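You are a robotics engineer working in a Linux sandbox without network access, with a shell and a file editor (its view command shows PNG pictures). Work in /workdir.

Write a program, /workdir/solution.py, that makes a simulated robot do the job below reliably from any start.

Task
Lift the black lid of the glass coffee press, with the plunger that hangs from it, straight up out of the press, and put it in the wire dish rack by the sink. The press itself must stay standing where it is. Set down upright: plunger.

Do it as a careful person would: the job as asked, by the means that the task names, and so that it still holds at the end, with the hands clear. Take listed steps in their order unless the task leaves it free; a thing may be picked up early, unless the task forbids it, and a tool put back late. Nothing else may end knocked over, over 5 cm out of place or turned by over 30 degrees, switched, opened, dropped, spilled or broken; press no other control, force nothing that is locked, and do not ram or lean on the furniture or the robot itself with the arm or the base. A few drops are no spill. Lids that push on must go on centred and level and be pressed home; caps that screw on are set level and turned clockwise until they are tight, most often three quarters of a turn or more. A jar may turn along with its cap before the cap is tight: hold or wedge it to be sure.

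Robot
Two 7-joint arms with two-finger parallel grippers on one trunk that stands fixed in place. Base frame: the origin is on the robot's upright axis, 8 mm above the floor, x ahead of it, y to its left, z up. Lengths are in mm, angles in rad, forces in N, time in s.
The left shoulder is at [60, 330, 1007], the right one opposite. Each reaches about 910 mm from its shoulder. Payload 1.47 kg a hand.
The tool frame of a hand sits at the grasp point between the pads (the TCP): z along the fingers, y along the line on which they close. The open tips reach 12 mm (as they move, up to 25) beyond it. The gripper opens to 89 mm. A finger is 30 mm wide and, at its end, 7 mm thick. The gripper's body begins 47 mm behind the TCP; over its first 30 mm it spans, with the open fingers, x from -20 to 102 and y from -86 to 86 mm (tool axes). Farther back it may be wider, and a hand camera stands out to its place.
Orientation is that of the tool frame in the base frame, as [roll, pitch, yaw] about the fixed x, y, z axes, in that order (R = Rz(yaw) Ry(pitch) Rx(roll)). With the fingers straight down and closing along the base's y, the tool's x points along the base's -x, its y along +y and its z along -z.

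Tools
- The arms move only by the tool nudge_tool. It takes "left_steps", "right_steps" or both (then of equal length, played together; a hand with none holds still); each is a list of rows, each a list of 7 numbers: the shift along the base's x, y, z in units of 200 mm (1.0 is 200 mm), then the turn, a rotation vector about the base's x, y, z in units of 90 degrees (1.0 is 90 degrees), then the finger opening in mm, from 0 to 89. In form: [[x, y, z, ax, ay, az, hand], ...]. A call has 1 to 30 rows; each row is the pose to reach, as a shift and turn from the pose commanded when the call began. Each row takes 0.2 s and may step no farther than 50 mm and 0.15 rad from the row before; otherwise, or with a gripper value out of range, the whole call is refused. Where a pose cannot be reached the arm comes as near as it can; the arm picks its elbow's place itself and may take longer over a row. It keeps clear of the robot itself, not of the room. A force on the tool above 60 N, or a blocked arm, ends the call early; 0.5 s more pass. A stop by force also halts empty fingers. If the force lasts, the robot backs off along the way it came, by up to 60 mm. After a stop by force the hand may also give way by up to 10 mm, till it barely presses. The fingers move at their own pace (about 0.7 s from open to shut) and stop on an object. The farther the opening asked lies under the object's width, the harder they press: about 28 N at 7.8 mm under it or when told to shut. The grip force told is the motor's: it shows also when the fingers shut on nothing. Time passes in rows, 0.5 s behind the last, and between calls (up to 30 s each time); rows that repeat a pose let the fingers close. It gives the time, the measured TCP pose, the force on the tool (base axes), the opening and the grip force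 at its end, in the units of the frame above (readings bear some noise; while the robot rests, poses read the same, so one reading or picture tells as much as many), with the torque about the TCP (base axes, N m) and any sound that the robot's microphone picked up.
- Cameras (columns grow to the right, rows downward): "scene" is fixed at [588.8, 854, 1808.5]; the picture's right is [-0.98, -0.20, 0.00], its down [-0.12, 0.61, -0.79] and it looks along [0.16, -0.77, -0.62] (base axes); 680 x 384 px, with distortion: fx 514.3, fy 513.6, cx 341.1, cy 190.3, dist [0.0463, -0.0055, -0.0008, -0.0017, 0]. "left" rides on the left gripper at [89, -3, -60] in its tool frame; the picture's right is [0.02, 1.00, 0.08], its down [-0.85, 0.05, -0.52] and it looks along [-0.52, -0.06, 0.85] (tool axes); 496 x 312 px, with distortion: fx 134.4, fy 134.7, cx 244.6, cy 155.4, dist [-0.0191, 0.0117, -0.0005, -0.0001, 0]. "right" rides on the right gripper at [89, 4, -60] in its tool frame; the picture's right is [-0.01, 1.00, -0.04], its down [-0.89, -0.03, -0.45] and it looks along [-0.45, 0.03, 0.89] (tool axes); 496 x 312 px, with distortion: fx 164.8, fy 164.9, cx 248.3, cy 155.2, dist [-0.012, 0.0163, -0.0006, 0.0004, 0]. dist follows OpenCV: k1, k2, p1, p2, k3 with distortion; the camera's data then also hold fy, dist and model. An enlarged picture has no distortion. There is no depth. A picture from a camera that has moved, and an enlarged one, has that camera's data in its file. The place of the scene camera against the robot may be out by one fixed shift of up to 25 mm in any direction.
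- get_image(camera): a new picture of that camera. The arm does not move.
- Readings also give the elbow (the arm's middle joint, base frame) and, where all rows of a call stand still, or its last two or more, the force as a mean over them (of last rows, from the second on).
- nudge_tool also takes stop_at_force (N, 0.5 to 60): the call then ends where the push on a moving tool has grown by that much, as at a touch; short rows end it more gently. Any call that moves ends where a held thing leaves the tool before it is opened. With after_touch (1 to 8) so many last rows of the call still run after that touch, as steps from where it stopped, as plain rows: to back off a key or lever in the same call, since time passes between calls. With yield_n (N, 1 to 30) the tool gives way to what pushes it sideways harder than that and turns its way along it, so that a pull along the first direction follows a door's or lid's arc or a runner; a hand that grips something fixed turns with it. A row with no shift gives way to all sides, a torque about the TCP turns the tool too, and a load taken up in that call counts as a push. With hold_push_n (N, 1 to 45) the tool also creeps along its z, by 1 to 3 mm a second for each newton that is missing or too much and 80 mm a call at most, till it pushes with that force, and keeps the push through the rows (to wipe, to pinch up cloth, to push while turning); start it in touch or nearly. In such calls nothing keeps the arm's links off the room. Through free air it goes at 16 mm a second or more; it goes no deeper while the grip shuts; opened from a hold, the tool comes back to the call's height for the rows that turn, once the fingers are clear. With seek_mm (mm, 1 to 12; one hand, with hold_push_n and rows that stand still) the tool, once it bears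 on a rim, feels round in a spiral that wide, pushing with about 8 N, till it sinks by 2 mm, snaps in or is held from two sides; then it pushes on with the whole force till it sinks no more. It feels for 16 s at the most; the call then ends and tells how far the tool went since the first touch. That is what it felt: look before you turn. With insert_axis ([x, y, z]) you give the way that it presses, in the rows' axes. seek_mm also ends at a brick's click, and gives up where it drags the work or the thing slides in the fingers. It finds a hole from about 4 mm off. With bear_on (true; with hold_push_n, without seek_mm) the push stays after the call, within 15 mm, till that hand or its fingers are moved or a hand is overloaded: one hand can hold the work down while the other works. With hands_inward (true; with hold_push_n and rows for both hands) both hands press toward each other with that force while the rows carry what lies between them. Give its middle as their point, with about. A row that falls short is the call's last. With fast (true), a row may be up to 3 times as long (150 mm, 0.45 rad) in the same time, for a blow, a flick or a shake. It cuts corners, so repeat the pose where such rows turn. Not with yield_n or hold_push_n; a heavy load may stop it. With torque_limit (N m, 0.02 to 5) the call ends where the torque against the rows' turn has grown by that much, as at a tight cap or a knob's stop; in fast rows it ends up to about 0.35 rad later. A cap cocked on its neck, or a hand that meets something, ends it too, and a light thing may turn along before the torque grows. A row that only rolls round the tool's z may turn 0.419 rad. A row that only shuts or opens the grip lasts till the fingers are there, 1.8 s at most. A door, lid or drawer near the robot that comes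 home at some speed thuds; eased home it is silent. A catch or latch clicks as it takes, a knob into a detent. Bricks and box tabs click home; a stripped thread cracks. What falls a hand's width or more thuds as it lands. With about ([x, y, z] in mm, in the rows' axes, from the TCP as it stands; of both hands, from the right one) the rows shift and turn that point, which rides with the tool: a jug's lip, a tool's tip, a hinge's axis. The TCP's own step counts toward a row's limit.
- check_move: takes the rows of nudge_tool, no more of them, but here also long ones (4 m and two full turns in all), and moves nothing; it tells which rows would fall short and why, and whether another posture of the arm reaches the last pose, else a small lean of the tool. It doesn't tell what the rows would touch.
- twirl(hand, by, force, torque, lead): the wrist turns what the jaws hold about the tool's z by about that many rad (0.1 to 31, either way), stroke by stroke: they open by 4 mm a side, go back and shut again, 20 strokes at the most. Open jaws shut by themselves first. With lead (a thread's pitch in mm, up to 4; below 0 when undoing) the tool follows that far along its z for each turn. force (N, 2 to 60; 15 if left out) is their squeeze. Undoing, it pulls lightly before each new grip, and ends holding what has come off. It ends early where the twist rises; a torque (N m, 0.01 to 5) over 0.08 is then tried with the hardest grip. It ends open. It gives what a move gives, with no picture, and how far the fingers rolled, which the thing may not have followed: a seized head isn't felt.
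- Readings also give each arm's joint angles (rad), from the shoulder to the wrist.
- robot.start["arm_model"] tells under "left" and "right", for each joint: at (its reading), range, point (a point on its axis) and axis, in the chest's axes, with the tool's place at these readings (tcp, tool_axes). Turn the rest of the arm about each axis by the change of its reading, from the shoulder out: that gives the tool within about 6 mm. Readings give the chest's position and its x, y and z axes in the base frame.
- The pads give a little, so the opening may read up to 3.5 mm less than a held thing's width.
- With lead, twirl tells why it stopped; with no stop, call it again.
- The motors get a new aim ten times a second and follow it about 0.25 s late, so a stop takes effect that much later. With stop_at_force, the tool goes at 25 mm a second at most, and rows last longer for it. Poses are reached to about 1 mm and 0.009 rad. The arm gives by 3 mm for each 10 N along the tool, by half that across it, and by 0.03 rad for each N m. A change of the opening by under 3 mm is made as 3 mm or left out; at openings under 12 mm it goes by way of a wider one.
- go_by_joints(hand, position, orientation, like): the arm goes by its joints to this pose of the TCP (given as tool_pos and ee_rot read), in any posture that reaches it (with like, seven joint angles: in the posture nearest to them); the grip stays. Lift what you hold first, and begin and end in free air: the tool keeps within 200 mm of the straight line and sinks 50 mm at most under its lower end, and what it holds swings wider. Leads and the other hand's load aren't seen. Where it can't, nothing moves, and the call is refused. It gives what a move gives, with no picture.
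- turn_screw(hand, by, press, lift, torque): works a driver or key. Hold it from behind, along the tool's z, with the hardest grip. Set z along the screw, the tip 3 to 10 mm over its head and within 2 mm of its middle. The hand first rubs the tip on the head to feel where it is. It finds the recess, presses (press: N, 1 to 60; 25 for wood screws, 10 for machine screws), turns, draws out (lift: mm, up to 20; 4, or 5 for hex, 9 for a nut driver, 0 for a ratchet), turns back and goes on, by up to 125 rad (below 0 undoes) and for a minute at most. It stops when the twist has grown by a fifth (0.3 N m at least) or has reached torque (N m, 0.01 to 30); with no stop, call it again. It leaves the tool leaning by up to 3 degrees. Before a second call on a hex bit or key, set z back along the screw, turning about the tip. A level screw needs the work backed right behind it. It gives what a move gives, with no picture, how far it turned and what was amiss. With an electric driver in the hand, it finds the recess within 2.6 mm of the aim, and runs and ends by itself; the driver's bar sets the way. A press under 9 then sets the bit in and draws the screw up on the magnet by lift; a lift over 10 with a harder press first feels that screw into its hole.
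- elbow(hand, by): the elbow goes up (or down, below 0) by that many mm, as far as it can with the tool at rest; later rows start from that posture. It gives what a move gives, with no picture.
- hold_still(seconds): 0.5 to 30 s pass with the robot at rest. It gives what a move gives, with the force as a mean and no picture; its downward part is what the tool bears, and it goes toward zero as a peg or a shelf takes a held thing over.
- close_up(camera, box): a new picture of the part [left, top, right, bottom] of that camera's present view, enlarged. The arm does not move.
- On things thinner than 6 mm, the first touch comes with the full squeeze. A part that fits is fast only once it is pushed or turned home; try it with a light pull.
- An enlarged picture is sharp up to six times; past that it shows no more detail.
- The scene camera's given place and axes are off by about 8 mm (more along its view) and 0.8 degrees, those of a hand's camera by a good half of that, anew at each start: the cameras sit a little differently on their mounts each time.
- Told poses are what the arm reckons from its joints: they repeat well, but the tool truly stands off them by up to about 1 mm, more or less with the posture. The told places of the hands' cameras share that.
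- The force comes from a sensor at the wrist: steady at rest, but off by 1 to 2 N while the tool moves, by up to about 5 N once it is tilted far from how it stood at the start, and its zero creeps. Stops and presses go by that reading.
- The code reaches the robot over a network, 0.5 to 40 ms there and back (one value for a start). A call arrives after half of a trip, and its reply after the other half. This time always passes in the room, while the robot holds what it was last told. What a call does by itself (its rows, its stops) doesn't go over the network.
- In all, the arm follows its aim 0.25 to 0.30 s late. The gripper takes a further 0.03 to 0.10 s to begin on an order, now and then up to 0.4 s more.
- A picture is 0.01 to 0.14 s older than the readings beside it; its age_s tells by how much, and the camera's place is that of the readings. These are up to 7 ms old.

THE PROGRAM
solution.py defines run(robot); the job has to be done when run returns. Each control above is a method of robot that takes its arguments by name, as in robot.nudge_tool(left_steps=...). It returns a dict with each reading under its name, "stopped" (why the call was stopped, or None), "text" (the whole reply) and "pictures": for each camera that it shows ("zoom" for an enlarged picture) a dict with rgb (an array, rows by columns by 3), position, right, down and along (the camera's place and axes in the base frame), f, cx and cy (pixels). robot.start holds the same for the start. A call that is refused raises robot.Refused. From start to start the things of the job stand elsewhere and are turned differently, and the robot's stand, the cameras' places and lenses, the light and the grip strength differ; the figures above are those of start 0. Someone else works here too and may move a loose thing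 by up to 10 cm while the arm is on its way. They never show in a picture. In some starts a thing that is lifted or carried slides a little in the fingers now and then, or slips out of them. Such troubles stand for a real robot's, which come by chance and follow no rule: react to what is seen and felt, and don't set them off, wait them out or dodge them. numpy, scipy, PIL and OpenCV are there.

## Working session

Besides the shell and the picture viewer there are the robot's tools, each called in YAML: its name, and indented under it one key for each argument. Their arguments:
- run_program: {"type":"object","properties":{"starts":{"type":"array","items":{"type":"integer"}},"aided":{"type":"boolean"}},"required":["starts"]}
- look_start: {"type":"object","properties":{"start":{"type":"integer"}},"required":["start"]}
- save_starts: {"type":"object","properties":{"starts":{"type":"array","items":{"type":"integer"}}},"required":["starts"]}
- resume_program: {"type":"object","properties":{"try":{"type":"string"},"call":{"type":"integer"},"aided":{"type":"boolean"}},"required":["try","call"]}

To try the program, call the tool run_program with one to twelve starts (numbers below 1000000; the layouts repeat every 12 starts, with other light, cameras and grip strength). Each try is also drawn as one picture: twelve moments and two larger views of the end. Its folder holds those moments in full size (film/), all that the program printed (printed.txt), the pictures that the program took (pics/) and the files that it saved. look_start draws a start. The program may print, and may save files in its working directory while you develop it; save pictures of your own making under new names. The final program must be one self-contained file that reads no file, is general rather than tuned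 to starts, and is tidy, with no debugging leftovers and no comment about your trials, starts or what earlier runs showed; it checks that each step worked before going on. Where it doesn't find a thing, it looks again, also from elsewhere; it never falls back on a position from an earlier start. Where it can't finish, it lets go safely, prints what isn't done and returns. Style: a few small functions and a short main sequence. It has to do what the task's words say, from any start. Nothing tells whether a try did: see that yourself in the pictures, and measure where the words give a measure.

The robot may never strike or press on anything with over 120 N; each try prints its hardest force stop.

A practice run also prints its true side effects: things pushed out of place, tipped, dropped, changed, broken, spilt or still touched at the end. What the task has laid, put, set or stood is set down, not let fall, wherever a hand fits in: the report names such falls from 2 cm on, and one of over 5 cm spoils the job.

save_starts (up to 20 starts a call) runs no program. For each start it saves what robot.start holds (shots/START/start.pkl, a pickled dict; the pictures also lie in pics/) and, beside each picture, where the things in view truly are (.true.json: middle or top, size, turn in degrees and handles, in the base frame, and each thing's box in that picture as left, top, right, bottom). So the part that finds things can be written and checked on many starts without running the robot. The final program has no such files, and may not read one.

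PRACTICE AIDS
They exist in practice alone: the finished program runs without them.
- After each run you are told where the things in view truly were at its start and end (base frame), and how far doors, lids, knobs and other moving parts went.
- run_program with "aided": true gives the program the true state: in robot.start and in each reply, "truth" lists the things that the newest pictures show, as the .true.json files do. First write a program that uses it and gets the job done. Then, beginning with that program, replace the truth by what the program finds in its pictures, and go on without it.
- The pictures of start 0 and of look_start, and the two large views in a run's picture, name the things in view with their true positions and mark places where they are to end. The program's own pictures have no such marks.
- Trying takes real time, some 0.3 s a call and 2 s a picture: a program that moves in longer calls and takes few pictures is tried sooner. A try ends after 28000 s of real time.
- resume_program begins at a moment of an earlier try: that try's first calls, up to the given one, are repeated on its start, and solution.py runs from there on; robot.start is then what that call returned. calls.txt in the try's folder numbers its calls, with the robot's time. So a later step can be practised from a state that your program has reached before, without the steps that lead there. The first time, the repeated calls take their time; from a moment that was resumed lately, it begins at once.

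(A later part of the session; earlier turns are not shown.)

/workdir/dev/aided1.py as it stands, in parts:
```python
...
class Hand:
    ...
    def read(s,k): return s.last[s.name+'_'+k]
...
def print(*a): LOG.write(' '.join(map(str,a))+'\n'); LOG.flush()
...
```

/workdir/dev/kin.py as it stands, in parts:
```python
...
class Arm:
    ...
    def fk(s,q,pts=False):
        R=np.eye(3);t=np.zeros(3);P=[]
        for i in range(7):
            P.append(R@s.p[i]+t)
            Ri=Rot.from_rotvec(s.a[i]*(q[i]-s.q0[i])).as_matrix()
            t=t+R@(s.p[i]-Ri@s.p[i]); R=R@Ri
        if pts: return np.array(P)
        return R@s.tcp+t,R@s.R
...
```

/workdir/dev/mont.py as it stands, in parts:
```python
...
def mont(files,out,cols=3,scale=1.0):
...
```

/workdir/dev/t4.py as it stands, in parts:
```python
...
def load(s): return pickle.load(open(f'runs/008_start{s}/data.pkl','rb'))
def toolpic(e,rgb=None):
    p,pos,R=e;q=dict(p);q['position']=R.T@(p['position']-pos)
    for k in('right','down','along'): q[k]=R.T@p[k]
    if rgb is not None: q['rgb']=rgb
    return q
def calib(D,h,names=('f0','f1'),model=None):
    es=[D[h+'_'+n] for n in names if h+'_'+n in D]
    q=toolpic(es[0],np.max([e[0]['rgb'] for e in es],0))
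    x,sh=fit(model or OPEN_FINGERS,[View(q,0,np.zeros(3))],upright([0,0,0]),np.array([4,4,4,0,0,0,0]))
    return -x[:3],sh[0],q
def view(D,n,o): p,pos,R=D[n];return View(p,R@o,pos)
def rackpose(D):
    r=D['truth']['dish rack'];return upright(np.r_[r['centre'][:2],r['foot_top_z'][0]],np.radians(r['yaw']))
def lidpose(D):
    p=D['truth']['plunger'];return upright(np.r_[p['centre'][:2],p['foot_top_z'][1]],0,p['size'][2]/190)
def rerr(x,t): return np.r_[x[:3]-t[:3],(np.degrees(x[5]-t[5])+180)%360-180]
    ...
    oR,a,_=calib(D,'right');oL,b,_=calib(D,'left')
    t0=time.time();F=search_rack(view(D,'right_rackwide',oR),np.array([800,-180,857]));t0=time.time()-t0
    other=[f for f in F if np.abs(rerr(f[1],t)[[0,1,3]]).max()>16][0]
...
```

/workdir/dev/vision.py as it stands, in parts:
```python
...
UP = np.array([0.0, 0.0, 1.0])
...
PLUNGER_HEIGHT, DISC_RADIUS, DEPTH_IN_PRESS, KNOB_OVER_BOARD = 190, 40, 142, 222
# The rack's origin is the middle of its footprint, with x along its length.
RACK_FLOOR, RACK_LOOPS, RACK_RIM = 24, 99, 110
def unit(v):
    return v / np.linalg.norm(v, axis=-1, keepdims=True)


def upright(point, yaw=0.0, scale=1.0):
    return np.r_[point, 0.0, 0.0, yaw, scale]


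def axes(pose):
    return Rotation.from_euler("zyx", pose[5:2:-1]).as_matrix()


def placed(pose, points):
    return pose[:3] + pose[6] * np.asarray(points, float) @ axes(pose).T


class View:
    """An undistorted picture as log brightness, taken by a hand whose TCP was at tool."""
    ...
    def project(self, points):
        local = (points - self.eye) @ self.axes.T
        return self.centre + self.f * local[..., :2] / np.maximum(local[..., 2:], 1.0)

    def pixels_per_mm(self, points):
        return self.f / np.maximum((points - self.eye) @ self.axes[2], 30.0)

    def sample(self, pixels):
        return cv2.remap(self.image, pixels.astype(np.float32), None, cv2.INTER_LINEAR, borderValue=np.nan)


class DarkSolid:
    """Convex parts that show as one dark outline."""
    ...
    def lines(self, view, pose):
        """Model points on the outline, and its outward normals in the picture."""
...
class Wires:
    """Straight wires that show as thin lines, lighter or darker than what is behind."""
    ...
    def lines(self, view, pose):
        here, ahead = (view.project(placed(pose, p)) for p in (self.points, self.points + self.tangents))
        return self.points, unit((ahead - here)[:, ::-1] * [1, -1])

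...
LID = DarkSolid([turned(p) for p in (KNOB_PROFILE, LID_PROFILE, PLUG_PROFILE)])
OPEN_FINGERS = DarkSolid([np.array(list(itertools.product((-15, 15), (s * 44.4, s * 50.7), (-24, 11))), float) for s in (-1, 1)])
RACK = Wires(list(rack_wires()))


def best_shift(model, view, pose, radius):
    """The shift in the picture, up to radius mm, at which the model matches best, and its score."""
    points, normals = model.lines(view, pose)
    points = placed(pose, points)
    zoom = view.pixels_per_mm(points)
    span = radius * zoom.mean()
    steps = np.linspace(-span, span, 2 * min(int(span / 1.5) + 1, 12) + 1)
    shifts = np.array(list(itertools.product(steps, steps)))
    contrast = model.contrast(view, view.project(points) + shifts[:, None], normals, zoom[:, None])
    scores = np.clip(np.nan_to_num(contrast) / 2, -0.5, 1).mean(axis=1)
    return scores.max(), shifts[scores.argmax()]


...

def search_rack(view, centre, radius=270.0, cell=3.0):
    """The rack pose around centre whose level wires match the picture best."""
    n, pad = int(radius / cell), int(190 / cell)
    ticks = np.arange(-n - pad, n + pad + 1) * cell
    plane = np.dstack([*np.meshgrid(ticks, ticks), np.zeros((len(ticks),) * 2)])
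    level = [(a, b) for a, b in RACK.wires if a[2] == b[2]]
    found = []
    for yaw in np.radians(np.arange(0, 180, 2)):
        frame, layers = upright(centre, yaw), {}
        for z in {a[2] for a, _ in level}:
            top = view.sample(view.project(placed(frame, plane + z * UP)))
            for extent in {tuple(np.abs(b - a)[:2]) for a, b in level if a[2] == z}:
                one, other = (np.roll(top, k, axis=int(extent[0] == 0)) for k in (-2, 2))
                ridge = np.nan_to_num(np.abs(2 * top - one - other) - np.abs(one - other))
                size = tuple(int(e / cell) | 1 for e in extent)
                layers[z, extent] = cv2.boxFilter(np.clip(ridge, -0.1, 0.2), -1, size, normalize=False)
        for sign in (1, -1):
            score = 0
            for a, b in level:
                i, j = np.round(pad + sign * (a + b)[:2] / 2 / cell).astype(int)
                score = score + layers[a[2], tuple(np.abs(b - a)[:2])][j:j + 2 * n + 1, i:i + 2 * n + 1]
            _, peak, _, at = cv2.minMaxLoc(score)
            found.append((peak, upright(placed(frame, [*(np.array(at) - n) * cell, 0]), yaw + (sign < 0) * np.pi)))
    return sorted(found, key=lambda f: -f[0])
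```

View /workdir/dev/m1.png

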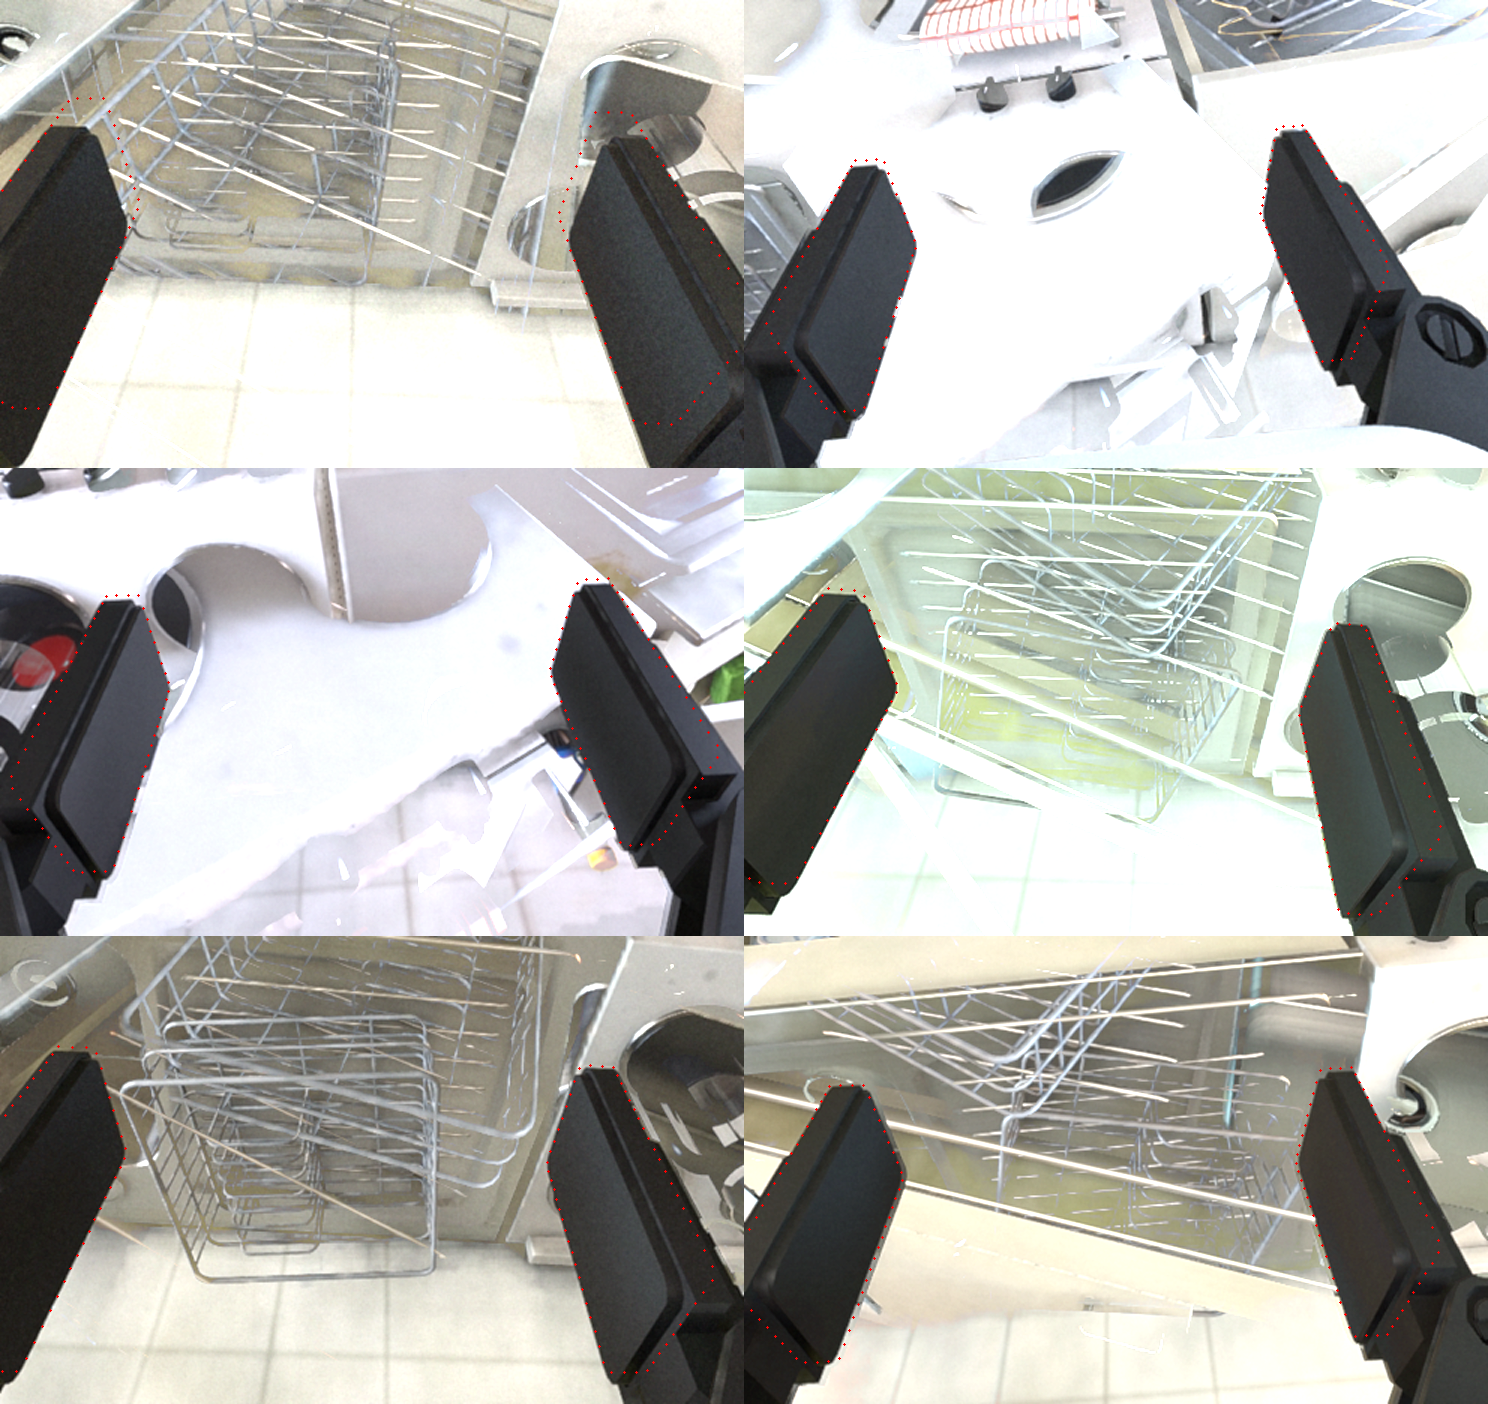

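```bash
cd /workdir; python3 - <<'EOF'
s=open('dev/vision.py').read()
a=s.index('def best_shift');b=s.index('def search_rack')
new='''def scan(model, view, pose, radius, depths=(0,)):
    """Score and pose of the best match up to radius mm across the view and at depths along it."""
    points, normals = model.lines(view, pose)
    points = placed(pose, points)
    steps = np.linspace(-radius, radius, 2 * min(int(radius / 2) + 1, 12) + 1)
    shifts = np.array(list(itertools.product(steps, steps, depths))) @ [*view.axes[:2], unit(pose[:3] - view.eye)]
    contrast = model.contrast(view, view.project(points + shifts[:, None]), normals, view.pixels_per_mm(points)[:, None])
    scores = np.clip(np.nan_to_num(contrast) / 2, -0.5, 1).mean(axis=1)
    return scores.max(), shifted(pose, shifts[scores.argmax()])


def match(model, view, pose, radius):
    """Model points with the pixels, up to radius mm across their lines, where they show."""
    points, normals = model.lines(view, pose)
    world = placed(pose, points)
    zoom = view.pixels_per_mm(world)[:, None]
    pixels = view.project(world) + np.linspace(-1, 1, 41)[:, None, None] * (radius * zoom + 1.5) * normals
    contrast = model.contrast(view, pixels, normals, zoom)
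    best = np.nan_to_num(contrast).argmax(axis=0), np.arange(len(points))
    found = (contrast[best] > 1) & (best[0] % 40 > 0)
    share = found.sum() / max(np.isfinite(contrast[20]).sum(), len(points) / 3)
    return points[found], normals[found], pixels[best][found], share


def fit(model, views, guess, spread, radius=12.0):
    """The pose near guess that fits the views, and the share of the model found in each.

    spread tells how far each pose entry may plausibly differ. The model may also shift a
    little across each view, since a camera's aim is known to a fraction of a degree.
    """
    slack = [v.axes[:2] * (0.2 + 0.005 * np.linalg.norm(guess[:3] - v.tool)) for v in views]

    def as_seen(x):
        return [shifted(guess + x[:7] * spread, k @ s) for k, s in zip(x[7:].reshape(-1, 2), slack)]

    def errors(x, matches, soft):
        gaps = np.concatenate([((v.project(placed(pose, points)) - pixels) * normals).sum(axis=1)
                               for v, pose, (points, normals, pixels, _) in zip(views, as_seen(x), matches)])
        return np.r_[np.sign(gaps) * soft * np.sqrt(np.log1p((gaps / soft) ** 2)), x]

    first = scan(model, views[0], guess, radius, np.linspace(-radius, radius, 7))[1]
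    poses = [first] + [scan(model, v, first, radius)[1] for v in views[1:]]
    x = np.zeros(7 + 2 * len(views))
    for reach, soft in ((3.0, 30), (3.0, 5), (2.0, 2), (1.0, 1), (0.5, 1)):
        matches = [match(model, v, pose, reach) for v, pose in zip(views, poses)]
        x = least_squares(errors, x, args=(matches, soft), max_nfev=20).x
        poses = as_seen(x)
    return guess + x[:7] * spread, [match(model, v, pose, 0.3)[3] for v, pose in zip(views, poses)]


def search_lid(view, points):
    """Likely upright poses of the lid around the given knob places, best first."""
    in_view = np.isfinite(view.sample(view.project(points)[None]))[0]
    return sorted((scan(LID, view, upright(p), 30) for p in points[in_view]), key=lambda f: -f[0])[:3]


'''
s=s[:a]+new+s[b:]
s=s.replace('''def axes(pose):''','''def shifted(pose, by):
    return pose + np.r_[by, 0, 0, 0, 0]


def axes(pose):''')
open('dev/vision.py','w').write(s)
EOF
cat > dev/t6.py <<'EOF'
from t4 import *
def fingers(p):
    hw,tip,ch,th,hw2,tip2=p
    def one(s):
        P=[(x*(hw-a),s*44.45,tip-b) for x in(-1,1) for a,b in((0,30),(0,ch),(ch,0))]
        P+=[(x*(hw2-a),s*(44.45+th),tip2-b) for x in(-1,1) for a,b in((0,30),(0,ch),(ch,0))]
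        return np.array(P,float)
    return DarkSolid([one(-1),one(1)])
Q=[]
for s in range(24,36):
    D=load(s)
    for h in('left','right'):
        es=[D[h+'_'+n] for n in('f0','f1')];Q.append(View(toolpic(es[0],np.max([e[0]['rgb'] for e in es],0)),0,np.zeros(3)))
def ev(p,G=None):
    M=fingers(p);out=[];cost=[]
    for i,v in enumerate(Q):
        x,sh=fit(M,[v],upright([0,0,0]) if G is None else G[i],np.array([5,5,5,0,0,0,0]),15 if G is None else 1)
        P,N,U,_=match(M,v,x,0.8);g=((v.project(placed(x,P))-U)*N).sum(1)
        out.append(x);cost.append((sh[0],np.mean(np.minimum(np.abs(g),2))))
    return out,np.array(cost)
p=np.array([15,11,1.5,6.3,15,11.])
G,c=ev(p);print((-np.array(G)[:,:3]).T,c.T*100)
best=ev(p,G)[1][:,1].mean();print(best)
for it in range(2):
  for k in(0,2,3,4,5):
    for d in(0.4,-0.4):
        ok=False
        while True:
            q=p.copy();q[k]+=d;G2,c=ev(q,G)
            if c[:,1].mean()<best-0.002: best=c[:,1].mean();p=q;G=G2;ok=True;print(p,best,c[:,0].mean())
            else: break
        if ok: break
print((-np.array(G)[:,:3]).T,-np.mean(G,0)[:3])
EOF
time python3 dev/t6.py
```

```text
[[ -4.   -2.6  -2.4  -9.1   4.6  -6.    3.3   1.1  -1.2  -3.4  -2.2  -4.2   0.8   1.9  -1.4   2.7  -8.2  -7.4  -1.6 -11.3  -2.7  -4.5  -4.9   0.3]
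 [ -3.3   4.3   1.9   0.3   1.3   0.2   4.9  -5.    0.2   1.1  -0.4  -0.5  -1.    3.2   0.8   5.   -2.7   6.6  -0.6   4.7  -1.2  -2.4   3.4   4. ]
 [  0.8   8.5   4.   -0.4  -5.    3.9  -6.2   5.5   2.    3.6   1.1   0.3  -2.5   6.5   0.7 -14.5   5.9   8.7  -0.2  14.5   2.2  -2.9   1.5   5. ]] [[69.8 67.  60.  67.  59.2 65.8 64.2 73.3 67.5 68.3 62.5 69.2 65.8 70.8 61.7 64.2 65.  79.8 52.5 78.  48.3 68.3 65.3 60.3]
 [85.7 95.5 85.1 90.  95.5 96.7 73.8 80.5 80.4 78.5 84.4 76.3 82.9 98.8 94.3 62.4 91.7 72.7 74.  66.9 77.5 82.3 98.6 95. ]]
0.8477925798934697
[15.4 11.   1.5  6.3 15.  11. ] 0.7441527259000434 0.6590796129868944
[15.8 11.   1.5  6.3 15.  11. ] 0.7187282052324614 0.6566321272809689
[15.8 11.   1.9  6.3 15.  11. ] 0.6961047904328955 0.6526968976694608
[[ -4.2  -2.9  -2.7  -9.3   4.3  -6.2   3.2   0.8  -1.5  -3.7  -2.7  -4.5   0.6   1.9  -1.8   2.5  -8.6  -7.8  -1.8 -11.7  -2.7  -4.8  -5.2   0.1]
 [ -3.4   4.1   1.9   0.4   1.2   0.3   4.9  -4.9   0.3   1.2  -0.4  -0.6  -1.    3.3   0.9   5.   -2.6   6.6  -0.6   4.7  -1.3  -2.3   3.6   3.8]
 [  0.8   8.7   4.2  -0.4  -4.9   4.1  -6.1   5.6   2.2   3.9   1.3   0.3  -2.5   6.5   0.9 -14.5   6.    8.8  -0.2  14.6   3.5  -2.8   1.5   5.1]] [-2.9  1.1  1.9]
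real	0m24.005s
user	0m23.836s
sys	0m0.174s
```

```bash
cd /workdir; python3 - <<'EOF'
s=open('dev/vision.py').read()
a=s.index('OPEN_FINGERS =');b=s.index('RACK = Wires')
s=s[:a]+'''OPEN_FINGERS = DarkSolid([np.array([(k * x, side * y, z) for x, y, z in FINGER_CORNERS for k in (-1, 1)]) for side in (-1, 1)])
'''+s[b:]
s=s.replace('''# The rack's origin''','''FINGER_CORNERS = [(15.8, 44.45, -19), (15.8, 44.45, 9.1), (13.9, 44.45, 11), (15, 50.75, -19), (15, 50.75, 9.1), (13.1, 50.75, 11)]
# The rack's origin''')
open('dev/vision.py','w').write(s)
s=open('dev/t4.py').read()
s=s.replace("np.array([4,4,4,0,0,0,0]))","np.array([5,5,5,0,0,0,0]),16)")
open('dev/t4.py','w').write(s)
EOF
cat > dev/t7.py <<'EOF'
from t4 import *
E=[]
for s in range(24,36):
    D=load(s);t=lidpose(D)
    oR,a,_=calib(D,'right');oL,b,_=calib(D,'left')
    V={n:view(D,n,oL if n[0]=='l' else oR) for n in('left_lid','right_lid','left_near','left_over','left_lidwide')}
    R=D['left_over'][2];sp=np.array([20,20,20,0,0,0,.04]);g=upright(t[:3]+[5,-4,3],0,1.03)
    row=[]
    for names in(['left_lid','right_lid'],['left_near','left_lid','right_lid'],['left_over','left_near','left_lid','right_lid']):
        x,sh=fit(LID,[V[n] for n in names],g,sp);row.append(np.r_[(x-t)[:3]@R,(x[6]-t[6])*100])
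    x,sh2=fit(LID,[V['left_over']],t,sp*[1,1,1,0,0,0,0]);row.append(np.r_[(x-t)[:3]@R,0])
    print(s,oL,*row,np.array(sh)*100, (np.array(D['end']['plunger']['centre'])-D['truth']['plunger']['centre']).any());E.append(row)
print(np.mean(E,0),np.std(E,0))
EOF
time python3 dev/t7.py
```

```text
24 [-4.2 -3.4  0.9] [-1.8 -0.7 -4.4 -0.6] [-1.2 -0.3 -3.1 -0.4] [-2.7  0.2  1.3  1.5] [-7.7 -2.2  3.8  0. ] [61.5 60.9 81.9 78.3] False
25 [-2.7  1.9  4.1] [-3.1 -1.3 -1.8 -0.5] [-3.2 -0.8  1.5 -0.2] [-2.1 -0.7 -0.2 -1.3] [-9.6 -3.3  4.4  0. ] [56.2 59.8 74.8 61.3] False
26 [ 4.3  1.2 -4.9] [-2.5  0.8  0.1 -1.5] [-1.4  1.  -1.1 -1.8] [-0.9  0.3 -0.7 -1.7] [-9.6 -3.3  4.6  0. ] [53.1 57.1 71.4 71.6] False
27 [ 3.2  4.9 -6.1] [-0.9 -0.5  1.2 -0.9] [-0.4  0.4 -1.6 -1.6] [-3.  -3.   7.9  1.3] [-8.3 -2.3 10.8  0. ] [31.6 42.5 70.9 73.6] False
28 [-1.5  0.3  2.2] [-4.3  1.  -1.5 -2.1] [-2.5  0.6 -1.9 -2.4] [-2.  -0.3 -0.5 -2. ] [-10.8  -4.2   5.7   0. ] [61.7 68.  87.7 68.4] False
29 [-2.7 -0.3  1.3] [-5.4  0.9 -1.9 -1.7] [-3.5 -0.6 -0.1 -1.5] [-2.9 -1.2  0.8 -1.3] [-11.3  -4.3   7.9   0. ] [62.9 45.3 69.  68.1] False
30 [ 0.6 -1.  -2.5] [-2.4  1.8  1.  -0.1] [-1.3 -0.3  1.7  0.1] [-1.7 -1.1  1.   0.2] [-8.8 -4.4  5.3  0. ] [67.9 43.5 87.5 79.7] False
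31 [-1.8  0.9  0.9] [-2.7  1.8  2.4  0.5] [-1.4 -0.  -0.9  0. ] [-3.2 -1.   2.9  0.8] [-9.2 -4.1  6.2  0. ] [48.  50.6 82.8 76.9] False
32 [-8.6 -2.6  6. ] [-3.8  3.   1.1  0.4] [-4.   1.   3.7  1. ] [-2.7 -0.   0.5 -0.7] [-9.6 -2.9  3.3  0. ] [74.1 56.3 77.2 61. ] False
33 [-1.8 -0.6 -0.2] [-1.3 -0.1  1.6  1.1] [-0.8 -0.7  0.   0.8] [-1.5 -1.   1.1 -0.2] [-9.5 -4.   6.5  0. ] [61.5 48.2 74.  71.4] False
34 [-2.7 -1.3  3.5] [-1.2 -0.4 -3.5 -1.7] [-2.   1.3  4.1 -0.9] [-2.7  0.9  4.4 -0.8] [-10.2  -2.2   8.2   0. ] [58.8 55.3 69.  57.9] False
35 [-5.2  3.6  1.6] [-1.2 -1.2 -5.1 -3.9] [ 1.   0.9 -2.1 -2.4] [ 1.2  0.1 -0.7 -1.9] [-7.9 -4.4  6.9  0. ] [52.6 59.3 81.1 69.1] False
[[-2.6  0.4 -0.9 -0.9]
 [-1.7  0.2  0.  -0.8]
 [-2.  -0.6  1.5 -0.5]
 [-9.4 -3.5  6.1  0. ]] [[1.3 1.3 2.4 1.3]
 [1.3 0.7 2.2 1.1]
 [1.2 1.  2.4 1.2]
 [1.1 0.9 2.  0. ]]
real	0m8.882s
user	0m8.752s
sys	0m0.293s
```

```bash
cd /workdir; cat >> dev/t4.py <<'EOF'
def overlay(rgb,v,model,poses,k=1.0,gain=1.6):
    im=cv2.convertScaleAbs(cv2.resize(rgb[:,:,::-1],None,fx=k,fy=k,interpolation=cv2.INTER_CUBIC),alpha=gain)
    for pose,c in zip(poses,[(0,0,255),(0,255,0),(255,128,0)]):
        P,N=model.lines(v,pose)
        for u in v.project(placed(pose,P)): cv2.circle(im,tuple(((u+.5)*k-.5).round().astype(int).tolist()),1,c,-1)
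    return im
EOF
cat > dev/t8.py <<'EOF'
from t4 import *
ims=[]
for s in(24,27,29):
    D=load(s);t=lidpose(D);oL,b,_=calib(D,'left');sp=np.array([20,20,20,0,0,0,0])
    for n in('left_lid','left_near','left_over'):
        v=view(D,n,oL);x,sh=fit(LID,[v],t,sp);ims.append(overlay(D[n][0]['rgb'],v,LID,[x,t]))
mont(ims,'dev/m1.png',3)
EOF
python3 dev/t8.py
```

```text
(no output)
```

View /workdir/dev/m1.png

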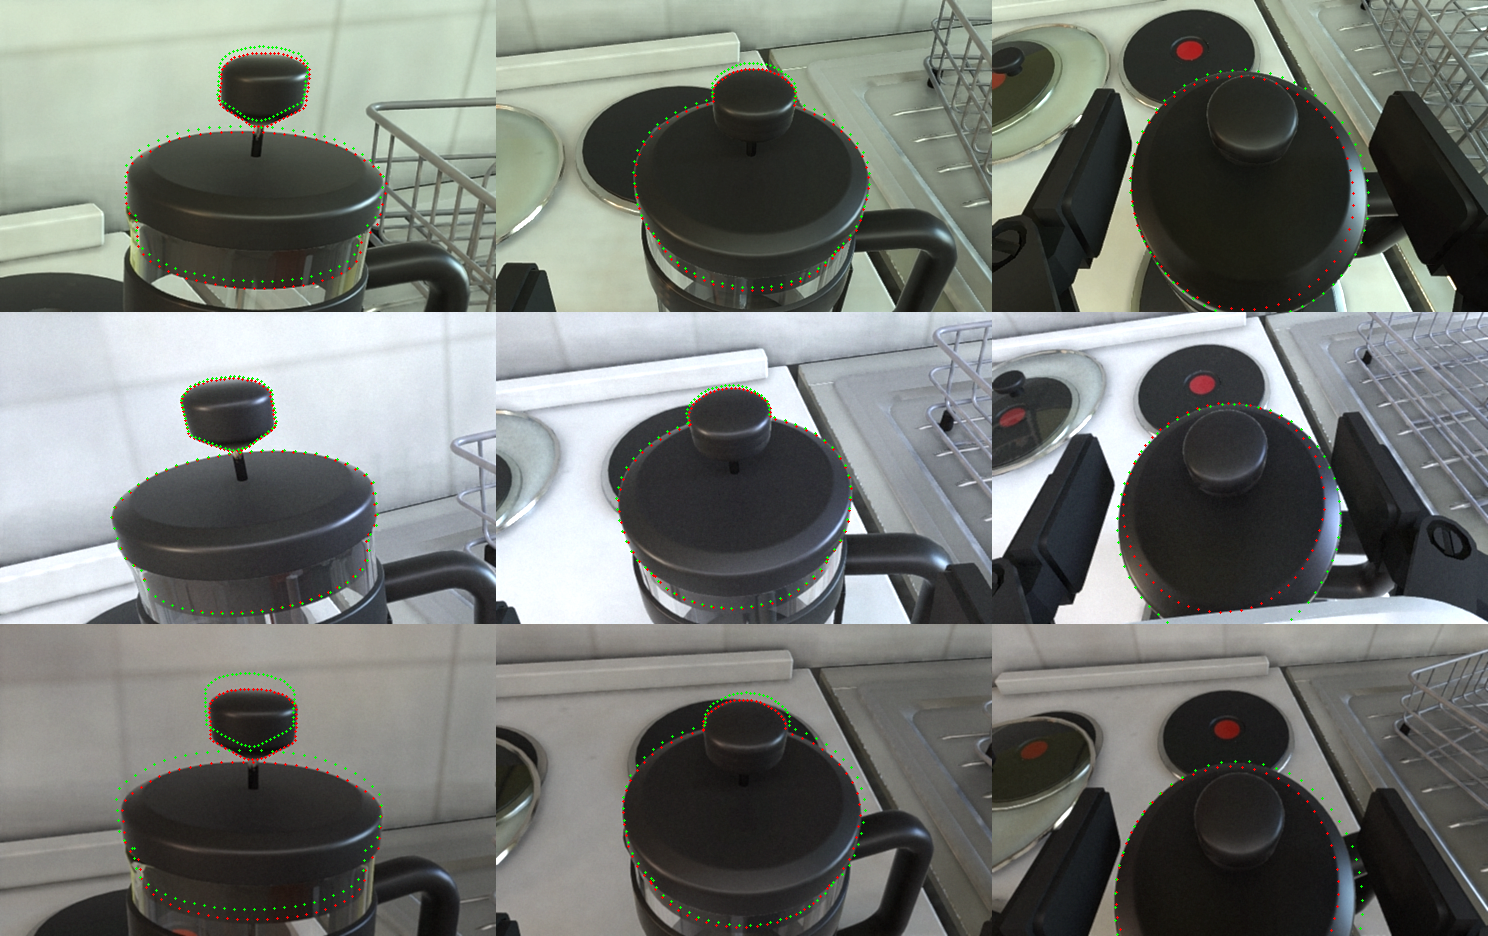

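```bash
cd /workdir; python3 - <<'EOF'
s=open('dev/vision.py').read()
a=s.index('def search_rack')
s=s[:a]+'''def search_rack(view, centre, radius=270.0, cell=3.0, grow=3, clip=(-0.1,0.2), top=8, wl=1):
    """Likely poses of the rack around centre, judged by its level wires, best first."""
    n, pad = int(radius / cell), int(190 / cell)
    ticks = np.arange(-n - pad, n + pad + 1) * cell
    plane = np.dstack([*np.meshgrid(ticks, ticks), np.zeros((len(ticks),) * 2)])
    level = [((a + b) / 2, tuple(np.abs(b - a)[:2].astype(int))) for a, b in RACK.wires if a[2] == b[2]]
    found = []
    for yaw in np.radians(np.arange(0, 180, 2)):
        frame, layers = upright(centre, yaw), {}
        for z, extent in {(middle[2], extent) for middle, extent in level}:
            top_ = view.sample(view.project(placed(frame, plane + z * UP)))
            one, other = (np.roll(top_, k, axis=int(extent[0] == 0)) for k in (-2, 2))
            ridge = np.nan_to_num(np.abs(2 * top_ - one - other) - np.abs(one - other))
            along = cv2.boxFilter(np.clip(ridge, *clip), -1, [int(e / cell) | 1 for e in extent], normalize=False)
            layers[z, extent] = cv2.dilate(along, np.ones((grow, grow)))*(wl if z>30 else 1)
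        for sign in (1, -1):
            score = 0
            for middle, extent in level:
                i, j = np.round(pad + sign * middle[:2] / cell).astype(int)
                score = score + layers[middle[2], extent][j:j + 2 * n + 1, i:i + 2 * n + 1]
            for _ in range(3):
                _, peak, _, at = cv2.minMaxLoc(score)
                found.append((peak, upright(placed(frame, [*(np.array(at) - n) * cell, 0]), yaw + (sign < 0) * np.pi)))
                cv2.circle(score, at, 6, 0, -1)
    best = []
    for sc, pose in sorted(found, key=lambda f: -f[0]):
        if len(best) < top and all(np.abs(placed(pose, RACK.points) - placed(p, RACK.points)).max() > 20 for _,p in best):
            best.append((sc,pose))
    return best
'''
open('dev/vision.py','w').write(s)
EOF
cat > dev/t9.py <<'EOF'
from t4 import *
from multiprocessing import Pool
C=[]
for s in range(24,36):
    D=load(s);oR,a,_=calib(D,'right');C.append((view(D,'right_rackwide',oR),rackpose(D)))
def one(a):
    i,kw=a;v,t=C[i]
    F=search_rack(v,np.array([800,-180,857]),radius=200,**kw)
    ok=[np.abs(rerr(f[1],t)[:2]).max()<15 and abs(rerr(f[1],t)[3])<4 for f in F]
    if not any(ok): return (9,0)
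    k=ok.index(True);return k,round(F[k][0]/F[ok.index(False)][0],2)
cv2.setNumThreads(1)
with Pool(2) as P:
  for kw in eval(sys.argv[1]):
    t0=time.time();print(kw,*P.map(one,[(i,kw) for i in range(12)]),round(time.time()-t0),flush=True)
EOF
OMP_NUM_THREADS=1 OPENBLAS_NUM_THREADS=1 timeout 550 python3 dev/t9.py "[dict(grow=1),dict(),dict(wl=2),dict(wl=2,clip=(-.1,.1)),dict(wl=3,clip=(-.05,.1)),dict(wl=2,clip=(-.2,.4))]"
```

```text
{'grow': 1} (0, 1.15) (0, 1.12) (2, 0.92) (9, 0) (0, 1.19) (0, 1.1) (0, 1.1) (0, 1.14) (0, 1.13) (0, 1.01) (2, 0.83) (2, 0.88) 17
{} (0, 1.18) (0, 1.07) (1, 0.97) (0, 1.12) (0, 1.19) (0, 1.05) (0, 1.09) (0, 1.11) (0, 1.1) (0, 1.01) (0, 1.06) (1, 0.96) 16
{'wl': 2} (0, 1.14) (0, 1.08) (0, 1.03) (0, 1.11) (0, 1.14) (9, 0) (0, 1.12) (0, 1.12) (0, 1.12) (0, 1.01) (0, 1.06) (7, 0.75) 17
{'wl': 2, 'clip': (-0.1, 0.1)} (0, 1.16) (0, 1.12) (0, 1.02) (0, 1.07) (0, 1.1) (4, 0.9) (0, 1.15) (0, 1.14) (0, 1.09) (1, 0.99) (0, 1.08) (9, 0) 17
{'wl': 3, 'clip': (-0.05, 0.1)} (0, 1.11) (0, 1.12) (0, 1.07) (0, 1.1) (0, 1.09) (9, 0) (0, 1.12) (0, 1.14) (0, 1.08) (0, 1.01) (0, 1.09) (9, 0) 16
{'wl': 2, 'clip': (-0.2, 0.4)} (0, 1.13) (0, 1.05) (0, 1.01) (0, 1.11) (0, 1.17) (9, 0) (0, 1.07) (0, 1.12) (0, 1.13) (2, 0.97) (0, 1.04) (0, 1.02) 16
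```

```bash
cd /workdir; cat > dev/t10.py <<'EOF'
from t4 import *
from multiprocessing import Pool
def one(s):
    D=load(s);oR,a,_=calib(D,'right');oL,a,_=calib(D,'left');t=rackpose(D)
    v=view(D,'right_rackwide',oR);V=[view(D,'right_rack',oR),view(D,'left_rack',oL)]
    F=search_rack(v,np.array([800,-180,857]),radius=200,top=6)
    t0=time.time();sp=np.array([20,20,20,0,0,.1,.02])
    R=[fit(RACK,V,f[1],sp,15) for f in F];t0=time.time()-t0
    k=np.argmax([np.mean(r[1]) for r in R])
    return f"{s} {rerr(R[k][0],t)} {R[k][0][6]:.3f} | "+' '.join(('*' if np.abs(rerr(x,t)).max()<10 else '')+'%d/%d'%tuple(np.array(sh)*100) for x,sh in R)+f' {t0:.1f}'
cv2.setNumThreads(1)
with Pool(2) as P: print(*P.map(one,range(24,36)),sep='\n')
EOF
OMP_NUM_THREADS=1 OPENBLAS_NUM_THREADS=1 timeout 550 python3 dev/t10.py
```

```text
24 [-1.9  1.4 -1.8  0.4] 0.997 | *69/72 57/54 59/67 63/63 43/42 57/53 1.2
25 [-1.   3.5 -1.2 -0. ] 0.997 | *76/67 68/62 68/61 55/53 58/48 61/54 1.3
26 [-2.6  5.6 -2.4  0.2] 1.001 | 60/51 *68/63 59/55 51/48 59/50 60/46 1.3
27 [-0.4  4.3 -3.5 -0.4] 0.998 | *76/72 50/42 *77/71 43/42 45/48 39/40 1.3
28 [ 3.3 -7.4 -7.9 -0.4] 1.001 | *70/68 45/51 *68/66 48/46 56/60 47/57 1.4
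29 [-6.6 -2.1 -5.8  0.8] 0.992 | *63/65 52/60 51/54 42/50 44/51 38/45 1.3
30 [-4.4  2.3 -1.1  0.2] 0.999 | *72/67 66/55 63/57 50/51 53/51 49/48 1.3
31 [ 2.5 -3.7 -6.1  0.2] 1.005 | *71/70 65/63 59/66 *61/66 48/53 47/60 1.3
32 [-3.8 -2.1 -3.9  0.4] 0.998 | *76/61 59/54 69/56 55/51 65/54 54/49 1.3
33 [ 2.3 -4.7 -3.4  0.9] 1.003 | *70/71 51/52 37/45 43/44 48/48 50/56 1.3
34 [ 3.5 -0.8 -6.6 -0. ] 1.004 | *79/67 68/59 65/45 55/46 52/49 56/51 1.3
35 [-2.2 -0.7 -6.5 -0.8] 0.997 | 51/53 *63/71 60/57 61/55 47/44 40/43 1.3
```

```bash
cd /workdir; cat runs/008_start24/log.txt | cut -c1-220; cat > dev/t11.py <<'EOF'
import re,sys;sys.path.insert(0,'dev')
from kin import *
np.set_printoptions(precision=2,suppress=True,linewidth=200)
for s in range(24,36):
    Q=[np.array(eval(l[l.index('] [')+2:])) for l in open(f'runs/008_start{s}/log.txt') if l.startswith('    ')]
    st=load(s%12);A=Arm(st,'left');B=Arm(st,'right');out=[]
    for arm,a,b in((B,B.q0,Q[0]),(A,A.q0,Q[1]),(A,Q[1],Q[2])):
        P=np.array([arm.fk(a+(b-a)*t)[0] for t in np.linspace(0,1,21)])
        out.append((P[0].round(),P[:,0].max().round(),P[:,2].min().round()))
    print(s,*out,P[-1].round(),P[10].round())
EOF
python3 dev/t11.py | sed 's/array//g;s/np.float64//g'
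```

```text
right go t 3.2 aim [ 510. -330. 1170.] at [509.9, -330.3, 1170.1] F [-0.4, 0.3, -0.1] T [0.0, -0.02, -0.04] gap 88.9 0.1 None
    [-0.4  -0.47  0.    2.73  0.   -0.55  0.  ] [0.981, -1.023, -0.677, 2.697, 0.913, -0.346, -1.431]
left go t 7.1 aim [ 510.  330. 1050.] at [510.1, 330.0, 1049.4] F [-0.1, -0.2, 0.2] T [0.07, 0.02, 0.06] gap 88.9 0.1 None
    [-0.39 -0.01  0.    2.84  0.   -1.16  0.  ] [1.248, -1.232, -1.281, 2.943, 0.176, -0.705, -1.257]
left go t 9.7 aim [ 647.4  214.9 1077.8] at [647.9, 215.2, 1077.8] F [-0.1, 0.4, 0.2] T [0.05, 0.01, 0.0] gap 88.9 0.1 None
    [ 0.19  0.14  0.    2.43  0.   -0.83  0.  ] [0.211, 0.138, -0.019, 2.431, 0.0, -0.831, 0.005]
left move t 11.2 aim [ 741.3  196.5 1061.4] at [741.0, 196.2, 1060.9] F [0.0, 0.0, 0.1] T [0.04, 0.0, 0.05] gap 88.9 0.1 None
[0.208, 0.422, -0.017, 2.066, -0.003, -0.75, 0.01]
24 (([ 353., -171., 1209.]), (516.0), (1170.0)) (([ 351.,  605., 1198.]), (539.0), (1049.0)) (([ 510.,  329., 1049.]), (648.0), (1049.0)) [ 648.  215. 1078.] [ 543.  350. 1225.]
25 (([ 295., -126., 1266.]), (514.0), (1170.0)) (([ 274.,  165., 1288.]), (546.0), (1050.0)) (([ 510.,  330., 1050.]), (624.0), (1050.0)) [ 624.  249. 1088.] [ 534.  360. 1207.]
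26 (([ 349., -178., 1218.]), (516.0), (1169.0)) (([ 346.,  182., 1249.]), (551.0), (1049.0)) (([ 510.,  330., 1049.]), (637.0), (1049.0)) [ 637.  202. 1085.] [ 544.  344. 1213.]
27 (([ 304., -100., 1301.]), (517.0), (1170.0)) (([ 322.,  223., 1218.]), (535.0), (1049.0)) (([ 510.,  330., 1049.]), (636.0), (1049.0)) [ 636.  311. 1091.] [ 534.  386. 1210.]
28 (([ 357., -162., 1211.]), (516.0), (1170.0)) (([ 348.,  608., 1218.]), (537.0), (1049.0)) (([ 510.,  330., 1049.]), (637.0), (1049.0)) [ 637.  236. 1108.] [ 537.  359. 1223.]
29 (([ 307.,  -92., 1278.]), (515.0), (1169.0)) (([ 344.,  612., 1201.]), (534.0), (1050.0)) (([ 510.,  329., 1050.]), (656.0), (1050.0)) [ 656.  266. 1085.] [ 547.  370. 1213.]
30 (([ 366., -139., 1216.]), (518.0), (1170.0)) (([ 265.,  541., 1296.]), (537.0), (1050.0)) (([ 510.,  330., 1050.]), (586.0), (1050.0)) [ 586.  267. 1091.] [ 512.  361. 1206.]
31 (([ 300., -114., 1275.]), (514.0), (1170.0)) (([ 280.,  525., 1304.]), (536.0), (1051.0)) (([ 509.,  330., 1051.]), (631.0), (1051.0)) [ 631.  198. 1088.] [ 540.  341. 1216.]
32 (([ 357., -162., 1208.]), (517.0), (1169.0)) (([ 276.,  529., 1249.]), (530.0), (1050.0)) (([ 510.,  330., 1050.]), (609.0), (1050.0)) [ 609.  241. 1084.] [ 527.  353. 1207.]
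33 (([ 276., -162., 1288.]), (514.0), (1170.0)) (([ 282.,  522., 1279.]), (527.0), (1050.0)) (([ 510.,  329., 1050.]), (603.0), (1050.0)) [ 603.  220. 1091.] [ 526.  343. 1207.]
34 (([ 370., -127., 1186.]), (516.0), (1171.0)) (([ 271.,  534., 1272.]), (533.0), (1050.0)) (([ 510.,  329., 1050.]), (622.0), (1050.0)) [ 622.  239. 1104.] [ 532.  356. 1214.]
35 (([ 384.,  -73., 1177.]), (515.0), (1170.0)) (([ 248.,  556., 1245.]), (534.0), (1050.0)) (([ 510.,  330., 1050.]), (651.0), (1050.0)) [ 651.  289. 1098.] [ 540.  382. 1221.]
```

```bash
cd /workdir; cat > dev/t12.py <<'EOF'
from t4 import *
from multiprocessing import Pool
def feats(v,pose):
    # refit alone to take up the view's slack
    x,_=fit(RACK,[v],pose,np.zeros(7)+[3,3,3,0,0,0,0],6)
    P,N=RACK.lines(v,x);W=placed(x,P);z=v.pixels_per_mm(W)[:,None]
    c=RACK.contrast(v,v.project(W)+np.linspace(-2,2,17)[:,None,None]*N,N,z)
    ok=np.isfinite(c[8]);c=np.nan_to_num(c)[:,ok];am=np.abs(c.argmax(0)-8)/4;mx=c.max(0)
    return [((mx>1)&(am<1.8)).mean(),((mx>1)&(am<1.1)).mean(),((mx>1)&(am<.8)).mean(),((mx>.5)&(am<.8)).mean(),np.clip(c[8]/2,-.5,1).mean(),np.clip(c[8],-1,1).mean(),np.clip(c[8]*2,-1,1).mean()]
def one(s):
    D=load(s);oR,a,_=calib(D,'right');oL,a,_=calib(D,'left');t=rackpose(D)
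    v=view(D,'right_rackwide',oR);V=[view(D,'right_rack',oR),view(D,'left_rack',oL)]
    F=search_rack(v,np.array([800,-180,857]),radius=200,top=6)
    sp=np.array([20,20,20,0,0,.1,.02])
    R=[fit(RACK,V,f[1],sp,15)[0] for f in F]+[fit(RACK,V,t+[70,50,0,0,0,.7,0],sp,15)[0]]
    S=np.array([np.mean([feats(v,x) for v in V],0) for x in R]);ok=np.array([np.abs(rerr(x,t)).max()<10 for x in R])
    return np.array([S[ok].max(0),S[~ok].max(0),S[-1]])
cv2.setNumThreads(1)
with Pool(2) as P: A=np.array(P.map(one,range(24,36)))*100
print('good',A[:,0].mean(0),A[:,0].min(0),A[:,0].std(0));print('bad',A[:,1].mean(0),A[:,1].max(0));print('junk',A[:,2].mean(0),A[:,2].max(0));d=A[:,0]-A[:,1];print('diff',d.mean(0),d.min(0),d.mean(0)/d.std(0))
EOF
OMP_NUM_THREADS=1 OPENBLAS_NUM_THREADS=1 timeout 550 python3 dev/t12.py
```

```text
good [63.8 41.8 33.1 34.4 32.8 23.5 23.5] [50.3 31.7 25.5 27.7 18.1  6.6  7.5] [7.1 6.9 5.8 5.5 8.6 9.8 9.7]
bad [56.3 36.9 29.6 31.7 28.  18.7 18.4] [65.4 45.5 36.  36.9 39.3 29.6 29.4]
junk [32.7 20.2 15.8 19.9  5.3 -5.4 -7.5] [36.6 23.1 17.5 21.1  9.2 -0.9 -2.8]
diff [7.5 4.9 3.5 2.6 4.8 4.8 5.2] [-4.  -2.6 -1.4 -2.2 -5.7 -7.7 -7.3] [1.3 1.2 1.1 0.8 0.8 0.7 0.8]
```

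```bash
cd /workdir; python3 - <<'EOF'
s=open('dev/t12.py').read()
s=s.replace("    x,_=fit(RACK,[v],pose,np.zeros(7)+[3,3,3,0,0,0,0],6)\n","    x=pose\n")
s=s.replace("def one(s):","""REC=[];m0=vision.match
def m1(model,v,pose,r):
    if r==0.3 and model is RACK: REC.append(feats(v,pose))
    return m0(model,v,pose,r)
vision.match=m1
def one(s):
    REC.clear()""")
s=s.replace("S=np.array([np.mean([feats(v,x) for v in V],0) for x in R])","S=np.array(REC).reshape(len(R),2,-1).mean(1)")
open('dev/t12.py','w').write(s)
EOF
OMP_NUM_THREADS=1 OPENBLAS_NUM_THREADS=1 timeout 550 python3 dev/t12.py
```

```text
good [70.5 52.3 43.9 45.4 44.7 37.3 37.5] [65.4 44.7 37.2 39.1 36.1 28.4 28.5] [2.9 3.  2.7 2.5 4.1 4.8 4.8]
bad [59.8 43.5 36.2 38.3 35.6 28.  28. ] [65.2 49.9 42.6 44.6 43.1 35.4 35.2]
junk [34.1 22.3 17.9 22.   8.  -1.8 -3.6] [38.4 24.9 19.5 23.6 10.1  3.1  1.6]
diff [10.7  8.9  7.7  7.   9.1  9.3  9.5] [7.2 3.7 3.9 3.2 4.5 2.7 2.3] [1.9 1.7 1.7 1.8 1.7 1.5 1.4]
```

```bash
cd /workdir; cat > dev/t13.py <<'EOF'
from t4 import *
REC=[];m0=vision.match
def m1(model,v,pose,r):
    if r==0.3 and model is RACK: REC.append((v,pose))
    return m0(model,v,pose,r)
vision.match=m1
for s in range(24,36):
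    D=load(s);oR,a,_=calib(D,'right');oL,a,_=calib(D,'left');t=rackpose(D)
    fit(RACK,[view(D,'right_rack',oR),view(D,'left_rack',oL)],t,np.array([20,20,20,0,0,.1,.0]),12)
g=np.arange(-5,5.1,.5)
for a,b in RACK.wires:
    M=Wires([(a,b)]);k=np.abs(b-a).argmax();o=[i for i in range(3) if i!=k]
    sh=np.zeros((len(g)**2,3));sh[:,o]=list(itertools.product(g,g));S=0
    for v,pose in REC:
        P,N=M.lines(v,pose);W=placed(pose,P+sh[:,None]);c=M.contrast(v,v.project(W),N,v.pixels_per_mm(W[0])[:,None])
        S=S+np.clip(np.nan_to_num(c)/2,-.5,1).mean(1)/len(REC)
    print(*(str(x.round().astype(int)).replace('  ',' ') for x in(a,b)),sh[S.argmax()],round(S[len(S)//2]*100),round(S.max()*100))
EOF
python3 dev/t13.py | tr -s ' '
```

```text
[-155 -147 108] [ 155 -147 108] [ 0. 0. -0.5] 55 59
[-178 -125 108] [-178 125 108] [0.5 0. 0. ] 46 51
[-155 147 108] [155 147 108] [ 0. -0.5 -0.5] 53 57
[ 178 -125 108] [178 125 108] [-0.5 0. -0.5] 44 49
[-155 -145 66] [ 155 -145 66] [ 0. -0.5 0.5] 50 54
[-175 -125 66] [-175 125 66] [0. 0. 0.5] 50 51
[-155 145 66] [155 145 66] [0. 0. 0.] 55 55
[ 175 -125 66] [175 125 66] [0. 0. 0.5] 49 50
[-155 -142 22] [ 155 -142 22] [0. 0. 0.5] 47 48
[-172 -125 22] [-172 125 22] [ 1. 0. -1.5] 31 38
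[-155 142 22] [155 142 22] [0. 0. 0.] 53 53
[ 172 -125 22] [172 125 22] [ 0.5 0. -1. ] 37 41
[-170 -82 20] [170 -82 20] [ 0. -0.5 -0.5] 42 45
[-170 -3 20] [170 -3 20] [0. 0. 0.] 48 48
[-170 93 20] [170 93 20] [ 0. -0.5 0. ] 34 36
[-145 -140 22] [-145 140 22] [ 0. 0. -0.5] 31 33
[-145 -140 22] [-145 -147 108] [ 0. -0.5 0. ] 52 54
[-145 140 22] [-145 147 108] [ 0.5 -0.5 0. ] 47 54
[-115 -140 22] [-115 140 22] [0.5 0. 0. ] 43 43
[-115 -140 22] [-115 -147 108] [ 0.5 -0.5 0. ] 52 53
[-115 140 22] [-115 147 108] [ 0.5 -0.5 0. ] 43 53
[ -85 -140 22] [-85 140 22] [0.5 0. 0. ] 45 46
[ -85 -140 22] [ -85 -147 108] [ 0. -1. 0.] 58 68
[-85 140 22] [-85 147 108] [0. 0. 0.] 58 58
[ -55 -140 22] [-55 140 22] [0. 0. 0.] 41 41
[ -55 -140 22] [ -55 -147 108] [ 0. -1. 0.] 62 67
[-55 140 22] [-55 147 108] [0. 0. 0.] 53 53
[ -25 -140 22] [-25 140 22] [-0.5 0. 0. ] 38 41
[ -25 -140 22] [ -25 -147 108] [ 0. -1.5 0. ] 56 75
[-25 140 22] [-25 147 108] [0. 0.5 0. ] 53 56
[ 5 -140 22] [ 5 140 22] [0.5 0. 0. ] 43 44
[ 5 -140 22] [ 5 -147 108] [ 0. -1.5 0. ] 58 62
[ 5 140 22] [ 5 147 108] [0. 0.5 0. ] 54 58
[ 35 -140 22] [ 35 140 22] [0. 0. 0.5] 47 47
[ 35 -140 22] [ 35 -147 108] [ 1. -1. 0.] 61 68
[ 35 140 22] [ 35 147 108] [0. 0. 0.] 55 55
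[ 65 -140 22] [ 65 140 22] [0. 0. 0.5] 38 39
[ 65 -140 22] [ 65 -147 108] [ 0. -1. 0.] 67 72
[ 65 140 22] [ 65 147 108] [1. 0. 0.] 44 47
[ 115 -140 22] [115 140 22] [-0.5 0. 1.5] 41 41
[ 115 -140 22] [ 115 -147 108] [ 0.5 -1. 0. ] 53 60
[115 140 22] [115 147 108] [ 1.5 -1. 0. ] 28 35
[ 145 -140 22] [145 140 22] [0. 0. 1.] 34 39
[ 145 -140 22] [ 145 -147 108] [0. 0. 0.] 56 56
[145 140 22] [145 147 108] [-1. 0.5 0. ] 34 38
[-136 2 98] [-136 88 98] [-3. 0. 0.] 24 67
[-145 -4 22] [-136 -4 98] [-0.5 1.5 0. ] 45 46
[-145 92 22] [-136 92 98] [-1. 1. 0.] 30 46
[-106 2 98] [-106 88 98] [-2.5 0. 0. ] 15 59
[-115 -4 22] [-106 -4 98] [-1. 1. 0.] 42 54
[-115 92 22] [-106 92 98] [-1. 2. 0.] 42 61
[-76 2 98] [-76 88 98] [-3. 0. 1.] 19 61
[-85 -4 22] [-76 -4 98] [-1. 1. 0.] 35 47
[-85 92 22] [-76 92 98] [-1.5 1.5 0. ] 31 51
[-46 2 98] [-46 88 98] [-3.5 0. 1. ] 21 52
[-55 -4 22] [-46 -4 98] [-1. 0.5 0. ] 37 58
[-55 92 22] [-46 92 98] [-1. 1.5 0. ] 35 65
[-16 2 98] [-16 88 98] [-3.5 0. 0.5] 20 56
[-25 -4 22] [-16 -4 98] [-1. 0.5 0. ] 41 61
[-25 92 22] [-16 92 98] [-0.5 1. 0. ] 40 47
[14 2 98] [14 88 98] [-3. 0. 0.] 23 55
[ 5 -4 22] [14 -4 98] [-0.5 1. 0. ] 40 53
[ 5 92 22] [14 92 98] [-1. 1. 0.] 48 58
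[44 2 98] [44 88 98] [-3. 0. 1.] 18 55
[35 -4 22] [44 -4 98] [-1.5 1. 0. ] 30 48
[35 92 22] [44 92 98] [-0.5 1. 0. ] 41 55
[74 2 98] [74 88 98] [-4.5 0. 1.5] 14 50
[65 -4 22] [74 -4 98] [-1.5 0.5 0. ] 36 56
[65 92 22] [74 92 98] [-1. 1. 0.] 40 56
```

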